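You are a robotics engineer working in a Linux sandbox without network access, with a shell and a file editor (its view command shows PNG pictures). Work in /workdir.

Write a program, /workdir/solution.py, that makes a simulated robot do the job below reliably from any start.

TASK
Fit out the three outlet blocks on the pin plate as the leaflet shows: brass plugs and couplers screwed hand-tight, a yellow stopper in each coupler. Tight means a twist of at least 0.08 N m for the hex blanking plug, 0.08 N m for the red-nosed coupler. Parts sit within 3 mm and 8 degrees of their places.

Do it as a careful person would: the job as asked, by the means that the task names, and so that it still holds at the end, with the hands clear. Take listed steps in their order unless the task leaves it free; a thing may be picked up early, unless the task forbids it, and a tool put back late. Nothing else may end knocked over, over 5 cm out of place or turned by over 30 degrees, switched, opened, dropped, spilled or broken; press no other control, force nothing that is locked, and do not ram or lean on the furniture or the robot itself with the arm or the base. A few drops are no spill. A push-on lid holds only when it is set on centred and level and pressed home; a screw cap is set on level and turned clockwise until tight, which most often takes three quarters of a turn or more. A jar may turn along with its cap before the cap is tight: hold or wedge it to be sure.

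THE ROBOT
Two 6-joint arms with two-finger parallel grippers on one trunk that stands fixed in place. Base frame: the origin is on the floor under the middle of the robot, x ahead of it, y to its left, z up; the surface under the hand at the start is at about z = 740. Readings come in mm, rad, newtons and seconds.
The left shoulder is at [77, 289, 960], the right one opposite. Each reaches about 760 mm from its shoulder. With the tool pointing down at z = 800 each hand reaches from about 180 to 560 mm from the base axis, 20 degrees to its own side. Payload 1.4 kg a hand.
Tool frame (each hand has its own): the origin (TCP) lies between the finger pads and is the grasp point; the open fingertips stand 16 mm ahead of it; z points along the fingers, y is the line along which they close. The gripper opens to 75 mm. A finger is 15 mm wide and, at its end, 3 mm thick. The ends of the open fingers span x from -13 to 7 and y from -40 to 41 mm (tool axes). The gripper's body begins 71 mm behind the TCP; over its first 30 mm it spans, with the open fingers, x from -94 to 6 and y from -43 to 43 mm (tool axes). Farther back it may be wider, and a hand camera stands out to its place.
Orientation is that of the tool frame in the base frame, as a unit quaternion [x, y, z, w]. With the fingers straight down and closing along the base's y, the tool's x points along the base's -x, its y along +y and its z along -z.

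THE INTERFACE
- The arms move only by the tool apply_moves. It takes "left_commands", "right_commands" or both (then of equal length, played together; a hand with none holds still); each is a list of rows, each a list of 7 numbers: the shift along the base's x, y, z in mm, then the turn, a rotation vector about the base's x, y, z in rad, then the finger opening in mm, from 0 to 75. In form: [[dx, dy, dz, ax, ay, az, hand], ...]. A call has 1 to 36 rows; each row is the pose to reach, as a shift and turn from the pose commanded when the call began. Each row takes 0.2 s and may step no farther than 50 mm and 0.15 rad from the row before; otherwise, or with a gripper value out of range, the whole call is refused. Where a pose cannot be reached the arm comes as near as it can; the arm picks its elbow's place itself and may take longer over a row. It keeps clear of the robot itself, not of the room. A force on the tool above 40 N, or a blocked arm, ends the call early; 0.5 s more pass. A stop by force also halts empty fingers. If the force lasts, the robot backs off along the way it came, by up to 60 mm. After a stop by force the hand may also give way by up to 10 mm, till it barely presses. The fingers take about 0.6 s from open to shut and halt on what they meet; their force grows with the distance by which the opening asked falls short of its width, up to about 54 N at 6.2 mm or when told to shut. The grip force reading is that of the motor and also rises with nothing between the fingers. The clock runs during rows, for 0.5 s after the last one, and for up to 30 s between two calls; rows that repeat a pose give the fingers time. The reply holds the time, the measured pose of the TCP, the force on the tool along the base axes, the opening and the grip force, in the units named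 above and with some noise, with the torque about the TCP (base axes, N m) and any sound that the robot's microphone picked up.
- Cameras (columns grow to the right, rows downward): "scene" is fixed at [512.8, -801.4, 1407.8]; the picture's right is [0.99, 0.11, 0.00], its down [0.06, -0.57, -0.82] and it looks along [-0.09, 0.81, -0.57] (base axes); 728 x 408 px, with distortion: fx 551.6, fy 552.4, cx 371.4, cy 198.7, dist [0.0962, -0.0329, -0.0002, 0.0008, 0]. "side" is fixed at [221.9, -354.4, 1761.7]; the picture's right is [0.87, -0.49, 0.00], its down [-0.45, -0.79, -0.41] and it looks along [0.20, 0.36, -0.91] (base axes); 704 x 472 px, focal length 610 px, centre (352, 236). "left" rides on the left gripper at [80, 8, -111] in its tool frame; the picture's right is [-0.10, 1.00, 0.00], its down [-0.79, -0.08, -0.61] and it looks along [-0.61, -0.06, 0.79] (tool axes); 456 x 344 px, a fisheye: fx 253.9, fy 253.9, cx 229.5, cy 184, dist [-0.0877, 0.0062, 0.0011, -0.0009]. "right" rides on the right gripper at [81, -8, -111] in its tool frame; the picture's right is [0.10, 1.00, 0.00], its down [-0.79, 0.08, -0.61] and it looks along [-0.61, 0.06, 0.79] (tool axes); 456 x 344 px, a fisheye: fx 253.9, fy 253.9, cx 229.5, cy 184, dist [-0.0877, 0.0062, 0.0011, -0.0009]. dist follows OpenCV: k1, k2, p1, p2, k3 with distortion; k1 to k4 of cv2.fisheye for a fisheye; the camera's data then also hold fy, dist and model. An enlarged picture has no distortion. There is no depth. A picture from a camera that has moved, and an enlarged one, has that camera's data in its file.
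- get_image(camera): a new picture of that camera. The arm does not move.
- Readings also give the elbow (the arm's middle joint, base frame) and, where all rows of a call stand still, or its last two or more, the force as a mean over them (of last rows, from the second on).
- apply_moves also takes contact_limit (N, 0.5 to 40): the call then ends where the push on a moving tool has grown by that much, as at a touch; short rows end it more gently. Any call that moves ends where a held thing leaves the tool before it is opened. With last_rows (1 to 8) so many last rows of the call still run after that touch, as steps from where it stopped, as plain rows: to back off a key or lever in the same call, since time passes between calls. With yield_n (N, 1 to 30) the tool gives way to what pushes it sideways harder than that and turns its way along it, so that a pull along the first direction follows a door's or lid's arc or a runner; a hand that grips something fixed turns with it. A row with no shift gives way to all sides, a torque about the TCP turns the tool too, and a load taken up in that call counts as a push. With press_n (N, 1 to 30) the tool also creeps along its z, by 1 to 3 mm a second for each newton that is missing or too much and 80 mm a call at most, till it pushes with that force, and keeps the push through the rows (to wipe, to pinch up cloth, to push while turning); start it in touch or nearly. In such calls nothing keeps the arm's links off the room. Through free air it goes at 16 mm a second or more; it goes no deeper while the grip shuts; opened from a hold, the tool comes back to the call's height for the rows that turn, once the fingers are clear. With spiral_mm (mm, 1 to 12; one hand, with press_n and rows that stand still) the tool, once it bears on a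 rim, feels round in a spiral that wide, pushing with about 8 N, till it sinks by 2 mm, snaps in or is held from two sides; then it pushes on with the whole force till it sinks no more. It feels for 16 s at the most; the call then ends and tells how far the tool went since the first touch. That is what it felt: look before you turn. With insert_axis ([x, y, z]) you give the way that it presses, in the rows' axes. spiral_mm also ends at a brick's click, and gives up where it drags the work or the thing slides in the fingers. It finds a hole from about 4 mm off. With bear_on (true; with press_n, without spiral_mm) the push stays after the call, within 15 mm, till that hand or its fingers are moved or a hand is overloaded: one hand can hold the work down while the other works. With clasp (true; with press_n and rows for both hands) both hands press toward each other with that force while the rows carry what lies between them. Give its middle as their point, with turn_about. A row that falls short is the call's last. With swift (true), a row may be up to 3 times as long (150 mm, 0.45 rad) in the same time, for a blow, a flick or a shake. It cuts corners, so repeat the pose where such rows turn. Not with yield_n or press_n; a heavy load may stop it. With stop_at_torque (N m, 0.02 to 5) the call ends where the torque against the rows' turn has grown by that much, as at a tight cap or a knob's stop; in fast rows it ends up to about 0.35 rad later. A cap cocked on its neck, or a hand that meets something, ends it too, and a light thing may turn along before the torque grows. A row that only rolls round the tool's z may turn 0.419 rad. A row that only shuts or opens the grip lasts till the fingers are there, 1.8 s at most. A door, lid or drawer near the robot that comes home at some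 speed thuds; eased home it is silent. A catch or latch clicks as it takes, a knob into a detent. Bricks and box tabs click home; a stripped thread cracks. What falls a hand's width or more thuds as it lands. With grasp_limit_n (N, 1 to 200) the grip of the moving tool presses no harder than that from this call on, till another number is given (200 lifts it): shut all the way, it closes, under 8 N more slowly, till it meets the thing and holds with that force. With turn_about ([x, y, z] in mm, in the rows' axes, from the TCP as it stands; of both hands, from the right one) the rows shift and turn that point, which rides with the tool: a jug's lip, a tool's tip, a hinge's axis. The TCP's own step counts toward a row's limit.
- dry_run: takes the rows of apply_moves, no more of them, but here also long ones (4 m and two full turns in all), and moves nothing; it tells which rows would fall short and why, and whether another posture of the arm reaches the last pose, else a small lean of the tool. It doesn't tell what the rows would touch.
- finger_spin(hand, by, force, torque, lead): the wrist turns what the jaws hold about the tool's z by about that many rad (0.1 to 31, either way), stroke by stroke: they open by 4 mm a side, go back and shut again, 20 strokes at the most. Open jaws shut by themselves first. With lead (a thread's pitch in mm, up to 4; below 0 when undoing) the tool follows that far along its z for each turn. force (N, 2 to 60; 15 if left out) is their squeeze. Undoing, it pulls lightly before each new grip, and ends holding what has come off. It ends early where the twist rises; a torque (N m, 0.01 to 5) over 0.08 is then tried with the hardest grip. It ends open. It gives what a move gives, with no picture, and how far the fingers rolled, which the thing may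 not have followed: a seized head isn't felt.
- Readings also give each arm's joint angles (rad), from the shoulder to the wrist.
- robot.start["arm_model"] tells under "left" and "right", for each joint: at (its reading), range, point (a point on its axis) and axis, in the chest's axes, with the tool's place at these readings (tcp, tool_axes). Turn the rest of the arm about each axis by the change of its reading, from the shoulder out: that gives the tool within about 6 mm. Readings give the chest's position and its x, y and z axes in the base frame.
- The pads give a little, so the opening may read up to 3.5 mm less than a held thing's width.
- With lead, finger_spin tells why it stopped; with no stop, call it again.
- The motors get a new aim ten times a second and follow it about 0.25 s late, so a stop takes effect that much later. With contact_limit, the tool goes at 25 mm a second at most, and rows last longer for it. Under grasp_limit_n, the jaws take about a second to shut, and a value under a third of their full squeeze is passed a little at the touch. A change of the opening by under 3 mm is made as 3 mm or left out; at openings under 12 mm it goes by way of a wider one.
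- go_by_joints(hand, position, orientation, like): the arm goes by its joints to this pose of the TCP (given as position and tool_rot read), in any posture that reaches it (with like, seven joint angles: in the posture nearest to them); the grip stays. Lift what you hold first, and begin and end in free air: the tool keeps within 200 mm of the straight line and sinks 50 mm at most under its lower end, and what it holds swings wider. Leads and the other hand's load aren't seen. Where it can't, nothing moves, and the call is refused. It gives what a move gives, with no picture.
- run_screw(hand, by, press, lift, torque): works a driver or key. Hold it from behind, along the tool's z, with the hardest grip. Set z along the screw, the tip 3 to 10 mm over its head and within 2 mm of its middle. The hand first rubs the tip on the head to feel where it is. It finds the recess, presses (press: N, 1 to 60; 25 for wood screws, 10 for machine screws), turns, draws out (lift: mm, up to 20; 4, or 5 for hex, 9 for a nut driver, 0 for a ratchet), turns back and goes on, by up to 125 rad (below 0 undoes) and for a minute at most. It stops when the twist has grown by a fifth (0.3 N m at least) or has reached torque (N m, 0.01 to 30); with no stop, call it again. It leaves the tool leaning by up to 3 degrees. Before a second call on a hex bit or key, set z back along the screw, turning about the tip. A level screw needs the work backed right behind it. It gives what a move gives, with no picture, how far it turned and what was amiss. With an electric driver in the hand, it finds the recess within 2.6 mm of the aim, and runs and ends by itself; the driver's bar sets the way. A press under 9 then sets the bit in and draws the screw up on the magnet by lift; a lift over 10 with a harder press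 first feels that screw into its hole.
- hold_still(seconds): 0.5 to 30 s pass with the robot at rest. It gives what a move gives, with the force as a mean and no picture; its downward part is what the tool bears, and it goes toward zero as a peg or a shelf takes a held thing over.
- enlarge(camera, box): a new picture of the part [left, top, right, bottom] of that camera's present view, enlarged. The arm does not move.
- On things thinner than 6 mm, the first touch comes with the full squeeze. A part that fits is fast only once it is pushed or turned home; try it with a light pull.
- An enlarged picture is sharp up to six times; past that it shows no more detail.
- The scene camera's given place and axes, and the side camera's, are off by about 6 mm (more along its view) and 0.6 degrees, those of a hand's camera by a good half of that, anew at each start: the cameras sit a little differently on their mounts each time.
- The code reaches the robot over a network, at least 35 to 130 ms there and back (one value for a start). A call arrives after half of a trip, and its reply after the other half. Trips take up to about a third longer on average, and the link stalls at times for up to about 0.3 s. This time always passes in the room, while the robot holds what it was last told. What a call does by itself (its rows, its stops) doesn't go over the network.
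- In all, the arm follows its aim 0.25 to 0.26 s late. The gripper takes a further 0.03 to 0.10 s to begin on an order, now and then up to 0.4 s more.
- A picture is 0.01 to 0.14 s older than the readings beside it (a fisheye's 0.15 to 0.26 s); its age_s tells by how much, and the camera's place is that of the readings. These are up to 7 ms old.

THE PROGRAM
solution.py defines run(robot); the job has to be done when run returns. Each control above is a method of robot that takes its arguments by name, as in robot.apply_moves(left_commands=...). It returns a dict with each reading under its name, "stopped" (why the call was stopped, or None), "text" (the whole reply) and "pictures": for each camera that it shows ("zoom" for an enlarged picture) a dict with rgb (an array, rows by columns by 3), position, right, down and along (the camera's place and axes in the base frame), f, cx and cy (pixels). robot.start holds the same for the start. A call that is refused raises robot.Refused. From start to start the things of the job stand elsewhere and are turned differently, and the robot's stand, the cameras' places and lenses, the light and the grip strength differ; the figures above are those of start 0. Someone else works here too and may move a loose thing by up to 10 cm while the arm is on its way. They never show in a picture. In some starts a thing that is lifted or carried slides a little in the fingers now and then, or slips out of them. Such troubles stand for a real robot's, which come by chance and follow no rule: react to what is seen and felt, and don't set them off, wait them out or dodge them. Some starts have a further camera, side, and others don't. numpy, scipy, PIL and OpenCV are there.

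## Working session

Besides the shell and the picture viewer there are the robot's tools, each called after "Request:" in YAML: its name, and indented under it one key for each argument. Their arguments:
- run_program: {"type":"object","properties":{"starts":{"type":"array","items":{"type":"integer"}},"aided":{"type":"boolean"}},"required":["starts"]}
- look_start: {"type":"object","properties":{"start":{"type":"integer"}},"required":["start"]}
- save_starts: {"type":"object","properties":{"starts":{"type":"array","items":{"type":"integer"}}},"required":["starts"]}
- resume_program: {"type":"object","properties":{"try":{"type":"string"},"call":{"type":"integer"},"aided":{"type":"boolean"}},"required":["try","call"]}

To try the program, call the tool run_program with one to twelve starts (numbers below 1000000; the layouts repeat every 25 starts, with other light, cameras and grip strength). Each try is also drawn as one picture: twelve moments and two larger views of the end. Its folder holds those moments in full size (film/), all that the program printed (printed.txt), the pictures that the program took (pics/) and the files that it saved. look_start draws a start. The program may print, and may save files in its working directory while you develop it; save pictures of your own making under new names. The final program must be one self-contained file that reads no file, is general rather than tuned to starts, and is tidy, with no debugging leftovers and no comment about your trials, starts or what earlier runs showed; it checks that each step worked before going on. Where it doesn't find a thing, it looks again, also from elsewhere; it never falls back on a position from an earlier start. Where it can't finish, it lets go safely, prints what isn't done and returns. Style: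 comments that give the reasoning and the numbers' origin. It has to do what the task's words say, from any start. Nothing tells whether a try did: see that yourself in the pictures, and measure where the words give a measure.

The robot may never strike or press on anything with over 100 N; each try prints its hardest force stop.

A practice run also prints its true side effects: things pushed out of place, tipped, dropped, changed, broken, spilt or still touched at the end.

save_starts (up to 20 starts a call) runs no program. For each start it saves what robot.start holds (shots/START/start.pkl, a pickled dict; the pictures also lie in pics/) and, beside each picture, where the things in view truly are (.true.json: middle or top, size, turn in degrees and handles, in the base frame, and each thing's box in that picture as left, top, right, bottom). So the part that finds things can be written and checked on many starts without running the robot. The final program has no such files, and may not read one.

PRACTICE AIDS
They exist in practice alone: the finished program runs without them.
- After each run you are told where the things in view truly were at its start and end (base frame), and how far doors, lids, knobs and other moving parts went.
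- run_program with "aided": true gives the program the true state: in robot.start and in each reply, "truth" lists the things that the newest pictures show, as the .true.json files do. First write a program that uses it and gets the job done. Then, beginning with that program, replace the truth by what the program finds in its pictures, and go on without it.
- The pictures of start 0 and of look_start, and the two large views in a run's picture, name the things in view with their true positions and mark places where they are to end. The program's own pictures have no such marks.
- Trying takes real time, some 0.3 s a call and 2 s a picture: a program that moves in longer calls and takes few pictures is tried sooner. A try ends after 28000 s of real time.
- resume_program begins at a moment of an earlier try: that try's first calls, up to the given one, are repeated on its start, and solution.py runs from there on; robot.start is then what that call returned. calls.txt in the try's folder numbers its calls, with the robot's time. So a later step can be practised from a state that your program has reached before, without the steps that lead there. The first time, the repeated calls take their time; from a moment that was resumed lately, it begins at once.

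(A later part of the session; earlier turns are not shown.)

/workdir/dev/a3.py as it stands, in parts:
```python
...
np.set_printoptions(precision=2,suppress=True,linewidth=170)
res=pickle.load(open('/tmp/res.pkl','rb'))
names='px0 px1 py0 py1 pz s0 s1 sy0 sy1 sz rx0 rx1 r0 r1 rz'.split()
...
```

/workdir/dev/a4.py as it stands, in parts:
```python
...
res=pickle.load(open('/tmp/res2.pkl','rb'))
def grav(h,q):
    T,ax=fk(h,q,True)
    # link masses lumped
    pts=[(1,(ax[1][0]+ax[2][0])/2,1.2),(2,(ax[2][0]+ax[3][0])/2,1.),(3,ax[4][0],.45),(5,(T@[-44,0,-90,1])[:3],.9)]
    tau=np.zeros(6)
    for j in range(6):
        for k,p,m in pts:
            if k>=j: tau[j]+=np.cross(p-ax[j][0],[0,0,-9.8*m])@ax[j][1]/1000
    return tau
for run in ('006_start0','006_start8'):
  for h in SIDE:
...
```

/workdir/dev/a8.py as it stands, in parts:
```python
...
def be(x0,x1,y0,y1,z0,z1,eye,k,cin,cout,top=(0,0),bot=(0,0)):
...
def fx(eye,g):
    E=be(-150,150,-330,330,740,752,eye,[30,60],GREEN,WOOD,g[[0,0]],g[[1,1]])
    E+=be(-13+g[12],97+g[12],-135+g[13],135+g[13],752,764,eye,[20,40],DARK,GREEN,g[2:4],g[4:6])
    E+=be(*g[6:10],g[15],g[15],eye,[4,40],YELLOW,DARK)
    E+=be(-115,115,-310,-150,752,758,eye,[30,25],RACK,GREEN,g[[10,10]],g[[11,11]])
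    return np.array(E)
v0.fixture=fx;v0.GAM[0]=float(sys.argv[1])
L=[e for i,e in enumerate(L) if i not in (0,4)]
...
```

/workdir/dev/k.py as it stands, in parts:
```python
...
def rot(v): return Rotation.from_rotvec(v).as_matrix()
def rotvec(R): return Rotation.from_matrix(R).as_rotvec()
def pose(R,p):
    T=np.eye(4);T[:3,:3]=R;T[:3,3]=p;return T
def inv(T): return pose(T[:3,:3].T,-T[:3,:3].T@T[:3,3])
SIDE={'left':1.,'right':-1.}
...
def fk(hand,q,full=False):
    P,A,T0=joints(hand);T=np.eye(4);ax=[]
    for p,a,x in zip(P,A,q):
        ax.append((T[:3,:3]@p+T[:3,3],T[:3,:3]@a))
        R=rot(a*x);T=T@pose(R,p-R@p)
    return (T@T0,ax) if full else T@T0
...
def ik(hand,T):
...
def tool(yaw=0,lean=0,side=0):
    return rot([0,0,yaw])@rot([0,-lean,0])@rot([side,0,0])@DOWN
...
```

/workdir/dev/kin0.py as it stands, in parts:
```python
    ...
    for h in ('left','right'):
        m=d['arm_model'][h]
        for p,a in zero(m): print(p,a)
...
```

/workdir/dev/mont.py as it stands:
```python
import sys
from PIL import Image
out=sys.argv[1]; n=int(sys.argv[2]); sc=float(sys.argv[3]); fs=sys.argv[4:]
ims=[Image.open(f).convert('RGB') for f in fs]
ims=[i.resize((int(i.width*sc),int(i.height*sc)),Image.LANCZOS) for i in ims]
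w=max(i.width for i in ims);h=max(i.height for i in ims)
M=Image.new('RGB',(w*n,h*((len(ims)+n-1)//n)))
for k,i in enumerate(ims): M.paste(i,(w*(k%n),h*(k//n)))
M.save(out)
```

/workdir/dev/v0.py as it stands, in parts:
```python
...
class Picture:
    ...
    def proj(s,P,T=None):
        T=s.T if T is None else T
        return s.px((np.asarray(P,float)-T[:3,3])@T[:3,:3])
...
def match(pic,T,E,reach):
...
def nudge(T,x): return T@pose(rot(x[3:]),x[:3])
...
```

```bash
cd /workdir; cat > dev/a9.py <<'E'
import pickle,sys; sys.path.insert(0,'dev')
import v0
from v0 import *
from scipy.optimize import least_squares
np.set_printoptions(precision=2,suppress=True,linewidth=190)
src=open('dev/a8.py').read();exec(src[src.index('def be('):src.index('v0.fixture=fx')])
g=np.array([-.1,0,-.4,-.5,-1.2,-1.2,-11.1,-2.1,-130,130,.2,-.55,-.3,0,0,764.2])
v0.fixture=fx
src=open('dev/a4.py').read();exec(src[src.index('def grav'):src.index('for run in')])
res=pickle.load(open('/tmp/res.pkl','rb'))
def loc(pic,T):
    for reach,sig in((8,2.5),(5,1),(3,.6),(3,.5)):
        E=fx(T[:3,3],g);good,m,n=match(pic,T,E,reach)
        P,m,n=E[good,:3],m[good],n[good]
        for it in range(4):
            r=((pic.proj(P,T)-m)*n).sum(1)
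            J=np.array([(((pic.proj(P,nudge(T,e))-m)*n).sum(1)-r)/e.sum() for e in np.diag([.01]*3+[1e-4]*3)]).T
            w=1/(1+(r/sig)**2)**2
            H=J.T@(J*w[:,None])/sig**2+np.diag([1/5**2]*3+[1/.03**2]*3)
            T=nudge(T,-np.linalg.solve(H,J.T@(w*r)/sig**2))
    return T,np.sqrt(np.diag(np.linalg.inv(H)))
for run,bc in (('006_start0',[395,35,0]),('006_start8',[345,85,0])):
  B=pose(np.eye(3),bc)
  for h in SIDE:
    A=[e for e in res if e['run']==run and e['h']==h]
    for e in A: e['q']=ik(h,e['M'])[0];e['tau']=grav(h,e['q']);e['lag']=ik(h,e['cmd'])[0]-e['q'];e['P']=Picture(e['pic']);e['X']=inv(e['M'])@e['P'].T
    def model(x,e,mode):
        q=e['q']+x[:6]
        if mode in(1,3,4): q=q+x[12:18]*e['tau']
        if mode in(2,3): q=q+x[18:24]*np.tanh(e['lag']/.003)
        if mode==4: q=q+x[18:24]*np.tanh(e['tau']/.1)
        return nudge(fk(h,q),x[6:12]*[100,100,100,1,1,1])
    for it,mode in enumerate((0,0,0,1,2,3,4)):
        D=[e for e in A if e['sd'][:3].max()<1.2]
        def f(x):
            o=[]
            for e in D:
                T=model(x,e,mode);d=inv(T)@e['Tt']
                o+=[*(T[:3,:3]@d[:3,3]),*(T[:3,:3]@rotvec(d[:3,:3])*150)]
            return np.r_[o,x[:6]*5,x[6:9]*30,x[9:12]*100,x[12:]*10]
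        s=least_squares(f,np.zeros(24),loss='soft_l1');r=s.fun[:6*len(D)].reshape(-1,6)
        if it>1:print(run[-1],h,len(D),mode,'rms',np.sqrt((r**2).mean(0)),'off',np.degrees(s.x[:6]),s.x[6:9]*100,np.degrees(s.x[9:12]), np.degrees(s.x[12:24]) if mode else '')
        if it<2:
          for e in A:
            T,e['sd']=loc(e['P'],inv(B)@model(s.x,e,mode)@e['X']);e['Tt']=B@T@inv(e['X'])
E
python3 dev/a9.py 2>/dev/null
```

```text
0 left 14 0 rms [2.37 2.82 1.75 1.39 1.66 0.66] off [ 0.34  0.61  0.23 -0.48  1.38  3.19] [-1.97  0.02 -3.64] [ 0.27 -0.22 -0.01] 
0 left 14 1 rms [2.22 2.85 1.64 1.43 1.77 0.66] off [ 0.35  0.33  0.03 -0.15  1.35  3.2 ] [-1.86  0.19 -1.75] [ 0.26 -0.22 -0.01] [ 0.    0.02 -0.02  0.45  0.43  0.    0.    0.    0.    0.    0.    0.  ]
0 left 14 2 rms [2.15 2.7  1.6  1.44 1.68 0.46] off [ 0.29  0.43  0.12 -0.15  1.35  3.25] [-2.53 -0.48 -1.86] [ 0.3  -0.27  0.  ] [-0.   -0.    0.    0.    0.    0.   -0.26  0.07  0.05 -0.   -0.06 -0.07]
0 left 14 3 rms [2.01 2.77 1.59 1.42 1.74 0.45] off [ 0.33  0.23 -1.18  0.08  1.35  3.28] [-2.7  -0.17 -0.25] [ 0.26 -0.26 -0.  ] [ 0.    0.01  0.26  0.21 -0.43 -0.   -0.26  0.09  0.09  0.06 -0.18 -0.07]
0 left 14 4 rms [1.8  2.91 1.76 1.36 1.92 0.65] off [ 0.37  0.25 -0.08 -0.16  1.43  3.22] [-1.66  0.32 -1.5 ] [ 0.28 -0.13 -0.01] [ 0.    0.02  0.   -0.57  1.6   0.   -0.    0.06 -0.02  0.42 -0.32  0.  ]
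0 right 18 0 rms [2.43 3.28 2.63 0.78 1.5  0.49] off [ 2.11 -2.35  5.71 -8.51  2.11  4.4 ] [-0.11 -0.48 -8.2 ] [ 0.22 -0.28  0.02] 
0 right 18 1 rms [2.08 3.44 0.97 1.03 1.79 0.45] off [ 2.02 -5.49  9.38 -7.96  1.94  4.31] [-0.03 -0.1  -4.68] [ 0.39 -0.3   0.01] [-0.    0.31 -0.85  0.93  1.24  0.    0.    0.    0.    0.    0.    0.  ]
0 right 18 2 rms [1.96 2.95 2.31 0.97 1.54 0.49] off [ 1.96 -2.54  6.04 -8.59  2.15  4.44] [-1.13  0.1  -8.38] [ 0.12 -0.35  0.01] [ 0.   -0.    0.   -0.   -0.    0.   -0.51  0.04 -0.15  0.11 -0.23  0.01]
0 right 18 3 rms [2.11 3.12 0.91 1.07 1.63 0.48] off [ 1.92 -5.25  9.55 -8.51  2.14  4.38] [-0.63  0.61 -7.71] [ 0.15 -0.32 -0.  ] [ 0.    0.31 -0.81  0.74  0.56 -0.   -0.47 -0.08 -0.06  0.28 -0.16  0.01]
0 right 18 4 rms [2.05 3.23 0.89 1.2  1.8  0.44] off [ 2.02 -4.49  7.78 -8.04  1.87  4.32] [-0.3  -0.19 -4.75] [ 0.39 -0.32  0.01] [-0.    0.31 -0.85  1.44 -2.9  -0.    0.   -1.06  1.68 -0.21  0.89  0.  ]
8 left 13 0 rms [1.12 2.49 1.75 1.1  0.76 0.51] off [-0.65  1.26 -1.05  1.57 -0.7  -0.11] [-3.45 -1.57 -0.81] [ 0.07 -0.24  0.03] 
8 left 13 1 rms [0.81 2.42 1.65 1.11 0.91 0.52] off [-0.62  1.25 -1.85  1.75 -0.74 -0.09] [-2.61 -1.13  0.54] [-0.01 -0.11  0.02] [-0.   -0.    0.11  0.67 -1.19  0.    0.    0.    0.    0.    0.    0.  ]
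8 left 13 2 rms [0.92 2.48 1.77 1.03 0.71 0.44] off [-0.72  1.12 -0.63  1.18 -0.59 -0.05] [-3.29 -2.4  -1.96] [ 0.12 -0.02  0.04] [-0.   -0.   -0.    0.   -0.   -0.   -0.14 -0.09 -0.22 -0.13  0.16 -0.16]
8 left 13 3 rms [0.85 2.42 1.5  1.06 0.78 0.44] off [-0.72  2.04 -0.56  1.33 -0.59 -0.05] [-2.71 -2.21 -1.2 ] [0.14 0.01 0.04] [ 0.   -0.11 -0.07  0.57 -0.79 -0.   -0.14  0.04 -0.25 -0.07  0.12 -0.14]
8 left 13 4 rms [0.81 2.43 1.63 1.11 0.92 0.52] off [-0.62  1.02 -1.39  1.73 -0.74 -0.1 ] [-2.58 -1.14  0.46] [-0.01 -0.11  0.02] [ 0.   -0.    0.09  0.83 -0.78 -0.    0.    0.25 -0.35 -0.04 -0.08  0.  ]
8 right 18 0 rms [1.62 1.78 1.34 0.86 0.71 0.44] off [ 0.81  1.76 -2.05  2.04  4.15  0.72] [ 0.44 -2.09 -0.36] [0.19 0.41 0.04] 
8 right 18 1 rms [1.28 1.59 0.96 1.   0.54 0.44] off [ 0.83  3.28 -2.62  2.22  4.2   0.75] [ 0.9  -2.52 -0.41] [0.12 0.33 0.05] [ 0.   -0.15  0.04  0.41 -0.44  0.    0.    0.    0.    0.    0.    0.  ]
8 right 18 2 rms [1.55 1.64 1.21 0.88 0.55 0.43] off [ 0.81  1.91 -2.24  2.15  4.2   0.72] [ 0.94 -2.08 -0.28] [0.14 0.41 0.04] [ 0.   -0.    0.    0.   -0.   -0.    0.02 -0.02  0.15  0.03  0.02 -0.06]
8 right 18 3 rms [1.22 1.53 0.95 0.96 0.58 0.44] off [ 0.82  3.19 -2.89  2.35  4.21  0.74] [ 1.13 -2.32  0.11] [0.12 0.32 0.05] [-0.   -0.14  0.08  0.42 -0.41  0.    0.04  0.08  0.13  0.07 -0.   -0.07]
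8 right 18 4 rms [1.26 1.5  0.95 1.02 0.6  0.43] off [ 0.83  2.6  -2.21  2.28  4.21  0.76] [ 1.08 -2.49 -0.07] [0.1  0.36 0.05] [-0.   -0.14  0.05  0.24 -3.12 -0.    0.    0.64 -0.55  0.07  0.46  0.  ]
```

```bash
cd /workdir; cat >> dev/a9.py <<'E'
pickle.dump([{k:v for k,v in e.items() if k not in('P','pic')} for e in res],open('/tmp/res3.pkl','wb'))
E
python3 dev/a9.py >/dev/null 2>&1; cat > dev/a10.py <<'E'
import pickle,sys; sys.path.insert(0,'dev')
from k import *
from scipy.optimize import least_squares
np.set_printoptions(precision=2,suppress=True,linewidth=190)
res=pickle.load(open('/tmp/res3.pkl','rb'))
def nudge(T,x): return T@pose(rot(x[3:]),x[:3])
for run in ('006_start0','006_start8'):
  for h in SIDE:
    D=[e for e in res if e['run']==run and e['h']==h and e['sd'][:3].max()<1.2]
    S=np.array([100,100,100,1,1,1]);Cc=pose(np.eye(3),[60,300*SIDE[h],960])
    for mode in ('','b','g','bg','t','bt','gt','bgt','bgtl'):
        def f(x):
            o=[]
            for e in D:
                q=e['q']+x[:6]+('g' in mode)*x[18:24]*(e['q']-[0,.7,1.2,1,1.57,0])+('t' in mode)*x[24:30]*(e['tau']-D[0]['tau'])+('l' in mode)*x[30:]*np.tanh(e['lag']/.003)
                T=nudge(Cc,x[12:18]*S*('b' in mode))@inv(Cc)@nudge(fk(h,q),x[6:12]*S);d=inv(T)@e['Tt']
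                o+=[*(T[:3,:3]@d[:3,3]),*(T[:3,:3]@rotvec(d[:3,:3])*150)]
            return np.r_[o,x[:6]*5,x[6:9]*30,x[9:12]*100,x[12:]*10]
        s=least_squares(f,np.zeros(36),loss='soft_l1');r=s.fun[:6*len(D)].reshape(-1,6)
        print(run[-1],h,mode.ljust(4),'mad',np.median(abs(r),0),'rms',np.sqrt((r**2).mean(0)),*(( s.x[12:15]*100,np.degrees(s.x[15:18]),s.x[18:24]*100,np.degrees(s.x[24:])) if mode=='bgtl' else ()))
E
python3 dev/a10.py
```

```text
0 left      mad [1.25 1.79 0.39 0.9  0.94 0.36] rms [2.37 2.82 1.75 1.39 1.66 0.66]
0 left b    mad [0.98 0.76 0.75 0.65 0.84 0.33] rms [1.7  2.6  1.47 1.21 1.56 0.59]
0 left g    mad [0.96 1.49 0.56 0.98 0.99 0.28] rms [2.27 2.63 1.98 1.38 1.58 0.66]
0 left bg   mad [1.05 1.11 0.64 0.7  0.98 0.26] rms [1.56 2.64 1.37 1.11 1.46 0.61]
0 left t    mad [1.22 1.53 0.38 0.98 1.02 0.38] rms [2.22 2.85 1.64 1.43 1.77 0.66]
0 left bt   mad [1.1  0.86 0.62 0.75 1.03 0.34] rms [1.69 2.57 1.38 1.13 1.46 0.6 ]
0 left gt   mad [0.66 1.32 0.5  1.2  0.83 0.31] rms [1.89 2.75 1.5  1.46 1.77 0.64]
0 left bgt  mad [1.08 1.26 0.41 0.68 0.61 0.27] rms [1.57 2.65 1.43 1.1  1.34 0.59]
0 left bgtl mad [1.07 0.88 0.5  0.68 0.67 0.34] rms [1.49 2.31 1.39 1.07 1.34 0.49] [ -4.53  -3.42 -24.74] [0.49 0.24 0.03] [-0.49 -3.48  2.01  1.8   3.2  -0.01] [ 0.    0.57 -0.51  0.53  0.23 -0.   -0.29 -0.01  0.08  0.09 -0.21 -0.09]
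0 right      mad [1.8  1.75 1.54 0.4  1.2  0.27] rms [2.43 3.28 2.63 0.78 1.5  0.49]
0 right b    mad [0.42 0.38 0.28 0.26 0.55 0.18] rms [0.79 0.93 0.45 0.53 0.78 0.36]
0 right g    mad [0.75 1.9  0.74 0.89 1.8  0.79] rms [1.93 2.3  1.1  1.17 1.74 0.93]
0 right bg   mad [0.27 0.41 0.34 0.31 0.54 0.2 ] rms [0.72 0.91 0.45 0.49 0.81 0.32]
0 right t    mad [1.37 1.86 0.63 0.74 1.84 0.24] rms [2.09 3.44 0.96 1.03 1.8  0.45]
0 right bt   mad [0.31 0.41 0.29 0.3  0.43 0.18] rms [0.72 0.93 0.44 0.47 0.83 0.34]
0 right gt   mad [0.62 1.86 0.59 0.67 1.94 0.78] rms [1.94 2.17 1.02 1.03 1.86 0.92]
0 right bgt  mad [0.33 0.44 0.38 0.31 0.56 0.21] rms [0.7  0.94 0.47 0.48 0.78 0.32]
0 right bgtl mad [0.25 0.25 0.39 0.27 0.43 0.16] rms [0.64 0.53 0.46 0.55 0.79 0.24] [-22.89   1.78  -1.97] [ 0.07 -0.65  0.07] [-0.01  1.8   0.04 -1.08 -0.04  0.02] [ 0.   -0.11  0.24 -0.26 -0.12 -0.   -0.21 -0.02 -0.01  0.04 -0.17 -0.05]
8 left      mad [0.6  0.81 0.62 0.67 0.66 0.23] rms [1.12 2.49 1.75 1.1  0.76 0.51]
8 left b    mad [0.46 0.82 0.35 0.3  0.6  0.16] rms [0.72 2.42 1.7  0.92 0.77 0.46]
8 left g    mad [0.76 0.69 0.51 0.47 0.73 0.21] rms [0.95 2.4  1.7  1.13 0.88 0.5 ]
8 left bg   mad [0.32 0.78 0.42 0.37 0.64 0.14] rms [0.62 2.36 1.69 0.93 0.85 0.38]
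8 left t    mad [0.54 0.58 0.49 0.43 0.8  0.19] rms [0.81 2.42 1.65 1.11 0.91 0.52]
8 left bt   mad [0.4  0.89 0.4  0.51 0.75 0.16] rms [0.57 2.36 1.58 0.92 0.87 0.46]
8 left gt   mad [0.56 0.55 0.53 0.44 0.82 0.18] rms [0.81 2.43 1.53 1.12 0.94 0.49]
8 left bgt  mad [0.21 0.73 0.5  0.59 0.84 0.18] rms [0.57 2.34 1.5  0.93 0.9  0.39]
8 left bgtl mad [0.22 0.85 0.48 0.45 0.7  0.14] rms [0.54 2.4  1.43 0.88 0.92 0.38] [ 3.39  1.62 -0.94] [-0.07 -1.01  0.08] [ 0.04 -2.05  0.35  1.54 -0.09 -0.09] [ 0.    0.18 -0.3   1.43 -0.05 -0.   -0.11  0.02 -0.04 -0.08 -0.12 -0.11]
8 right      mad [1.39 0.81 0.67 0.34 0.48 0.28] rms [1.62 1.78 1.34 0.86 0.71 0.44]
8 right b    mad [0.66 0.5  0.35 0.4  0.52 0.22] rms [0.91 1.07 0.6  0.53 0.74 0.42]
8 right g    mad [0.57 0.51 0.64 0.61 0.31 0.34] rms [0.87 0.97 0.96 0.93 0.51 0.55]
8 right bg   mad [0.65 0.39 0.37 0.32 0.49 0.3 ] rms [0.79 0.89 0.54 0.54 0.69 0.36]
8 right t    mad [0.92 0.8  0.64 0.53 0.39 0.29] rms [1.28 1.59 0.95 1.   0.54 0.44]
8 right bt   mad [0.6  0.4  0.39 0.36 0.58 0.27] rms [0.77 0.91 0.52 0.54 0.73 0.44]
8 right gt   mad [0.66 0.56 0.5  0.61 0.24 0.33] rms [0.73 0.98 0.89 0.94 0.42 0.55]
8 right bgt  mad [0.58 0.38 0.33 0.25 0.42 0.31] rms [0.74 0.83 0.55 0.57 0.58 0.37]
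8 right bgtl mad [0.5  0.38 0.38 0.26 0.46 0.24] rms [0.69 0.78 0.53 0.57 0.6  0.28] [6.58 3.54 1.49] [-0.41 -0.44  0.23] [-0.44  4.41  0.55 -0.76  0.21 -0.13] [-0.   -0.37  0.65 -0.1   0.69  0.   -0.08 -0.04 -0.04 -0.03 -0.08 -0.06]
```

```bash
mkdir -p /workdir/dev/src; cd /workdir/dev/src; cat > 10_geometry.py <<'E'
import cv2
import numpy as np
from scipy.spatial.transform import Rotation

# ---------------------------------------------------------------- geometry
# Lengths are in mm and angles in rad. Poses are 4x4 matrices; functions that take them also take stacks of them.

DEG = np.pi / 180
X, Y, Z = np.eye(3)


def unit(v):
    return v / (np.linalg.norm(v, axis=-1, keepdims=True) + 1e-12)


def rot(vector):
    vector = np.asarray(vector, float)
    return cv2.Rodrigues(vector)[0] if vector.ndim == 1 else Rotation.from_rotvec(vector).as_matrix()


def rotvec(R):
    return Rotation.from_matrix(R).as_rotvec()


def pose(R=np.eye(3), p=(0, 0, 0)):
    R, p = np.asarray(R, float), np.asarray(p, float)
    T = np.zeros(np.broadcast_shapes(R.shape[:-2], p.shape[:-1]) + (4, 4))
    T[..., :3, :3], T[..., :3, 3], T[..., 3, 3] = R, p, 1
    return T


def inv(T):
    R = np.swapaxes(T[..., :3, :3], -1, -2)
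    return pose(R, -(R @ T[..., :3, 3:])[..., 0])


def apply(T, points):
    return np.asarray(points, float) @ np.swapaxes(T[..., :3, :3], -1, -2) + (T[..., None, :3, 3] if T.ndim > 2 else T[:3, 3])


def shifted(T, by):
    return pose(p=by) @ T


def turned(T, vector, about):
    """T turned by a rotation vector about a point."""
    R = rot(vector)
    return pose(R, about - R @ about) @ T


def step(x):
    """The small motion x = (shift, rotation vector) as a pose."""
    return pose(rot(x[3:]), x[:3])


def gap(A, B):
    """The x for which A @ step(x) = B."""
    D = inv(A) @ B
    return np.r_[D[:3, 3], rotvec(D[:3, :3])]


def blend(A, B, share):
    return A @ step(gap(A, B) * share)


def wrap(angle, period=2 * np.pi):
    return (angle + period / 2) % period - period / 2


def heading(v):
    return np.arctan2(v[..., 1], v[..., 0])


def tool_turn(yaw, lean=0.0, cant=0.0):
    """Fingers down, pointing towards `yaw` by `lean` (the camera's side sinks), then canted about the tool's x."""
    yaw, lean, cant = (np.asarray(a, float)[..., None] for a in np.broadcast_arrays(yaw, lean, cant))
    return rot(yaw * Z) @ rot(-lean * Y) @ rot(cant * X) @ np.diag([-1.0, 1, -1])


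def slopes(function, x, steps):
    """The value of a vector function and its Jacobian by differences."""
    value = function(x)
    return value, np.array([(function(x + d) - value) / d.sum() for d in np.diag(steps)]).T


class Trouble(Exception):
    """A step did not work."""


# ---------------------------------------------------------------- kinematics
# Link lengths as robot.start["arm_model"] gives them. The joint that the readings list third is fixed and left out.
# The elbow's lower limit is raised from the model's: at 0.24 rad the arm is straight.

SIDE = {"left": 1, "right": -1}
UPPER_ARM, FOREARM, FOREARM_KINK, WRIST_LINK = 264.0, np.hypot(60, 245), np.arctan2(60, 245), 74.0
WRIST_IN_TOOL = np.array([-44.0, 0, -166.3])
JOINT_LOW = np.array([-2.58, -1.53, 0.42, -1.53, 0.04, -2.05])
JOINT_HIGH = np.array([3.01, 2.05, 3.05, 1.53, 3.10, 2.05])


def shoulder(side):
    return np.array([60.0, 300 * side, 960])


def forward(side, q):
    """The tool's pose at the joint angles q."""
    pitch = np.cumsum(q[1:4])
    angles, lengths = pitch - [0, FOREARM_KINK, 0], np.array([UPPER_ARM, FOREARM, WRIST_LINK])
    swing = rot(-side * q[0] * Z)
    R = swing @ rot(pitch[2] * Y) @ rot(side * (np.pi / 2 - q[4]) * X) @ rot(-side * q[5] * Z)
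    wrist = shoulder(side) + swing @ [20 + lengths @ np.sin(angles), 0, lengths @ np.cos(angles)]
    return pose(R, wrist - R @ WRIST_IN_TOOL)


def inverse(side, T):
    """Joint angles for tool poses, elbow up. Beyond reach, the elbow comes out under its limit."""
    x, z = T[..., :3, 0], T[..., :3, 2]
    wrist = T[..., :3, 3] + T[..., :3, :3] @ WRIST_IN_TOOL - shoulder(side)
    swing = heading(wrist)
    out = np.stack([np.cos(swing), np.sin(swing), 0 * swing], -1)
    pitch = np.arctan2((z * out).sum(-1), z[..., 2]) % (2 * np.pi)
    sideways = np.arccos(np.clip(-side * (z * np.cross(Z, out)).sum(-1), -1, 1))
    unrolled = out * np.cos(pitch)[..., None] - Z * np.sin(pitch)[..., None]
    roll = -side * np.arctan2((x * np.cross(z, unrolled)).sum(-1), (x * unrolled).sum(-1))
    r = np.hypot(wrist[..., 0], wrist[..., 1]) - 20 - WRIST_LINK * np.sin(pitch)
    h = wrist[..., 2] - WRIST_LINK * np.cos(pitch)
    bend = np.arccos(np.clip((r * r + h * h - UPPER_ARM ** 2 - FOREARM ** 2) / (2 * UPPER_ARM * FOREARM), -1, 1))
    lift = np.arctan2(r, h) - np.arctan2(FOREARM * np.sin(bend), UPPER_ARM + FOREARM * np.cos(bend))
    elbow = bend + FOREARM_KINK
    return np.stack([-side * swing, lift, elbow, pitch - lift - elbow, sideways, roll], -1)


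def joint_room(q):
    """How far the nearest joint is from its limit."""
    return np.minimum(q - JOINT_LOW, JOINT_HIGH - q).min(-1)
E
cd /workdir; python3 - <<'E'
import sys; sys.path.insert(0,'dev')
import k
exec(open('dev/src/10_geometry.py').read())
rng=np.random.default_rng(0)
for h,s in SIDE.items():
    for i in range(3):
        q=np.array([0,.7,1.2,1,1.57,0])+rng.uniform(-.6,.6,6)
        print(np.abs(forward(s,q)-k.fk(h,q)).max(),np.abs(inverse(s,forward(s,q))-q).max())
print(np.abs(tool_turn(.3,.2,.1)-k.tool(.3,.2,.1)).max(),tool_turn([.1,.2],.3).shape)
E
python3 dev/mont.py /tmp/a.png 1 1.3 $(ls runs/007_start0/pics/*.png | tail -1)
```

```text
3.410605131648481e-13 1.4432899320127035e-15
2.2737367544323206e-13 6.661338147750939e-16
2.2737367544323206e-13 1.1102230246251565e-16
1.1368683772161603e-13 8.881784197001252e-16
4.547473508864641e-13 6.661338147750939e-16
2.2737367544323206e-13 2.4424906541753444e-15
1.1102230246251565e-16 (2, 3, 3)
```

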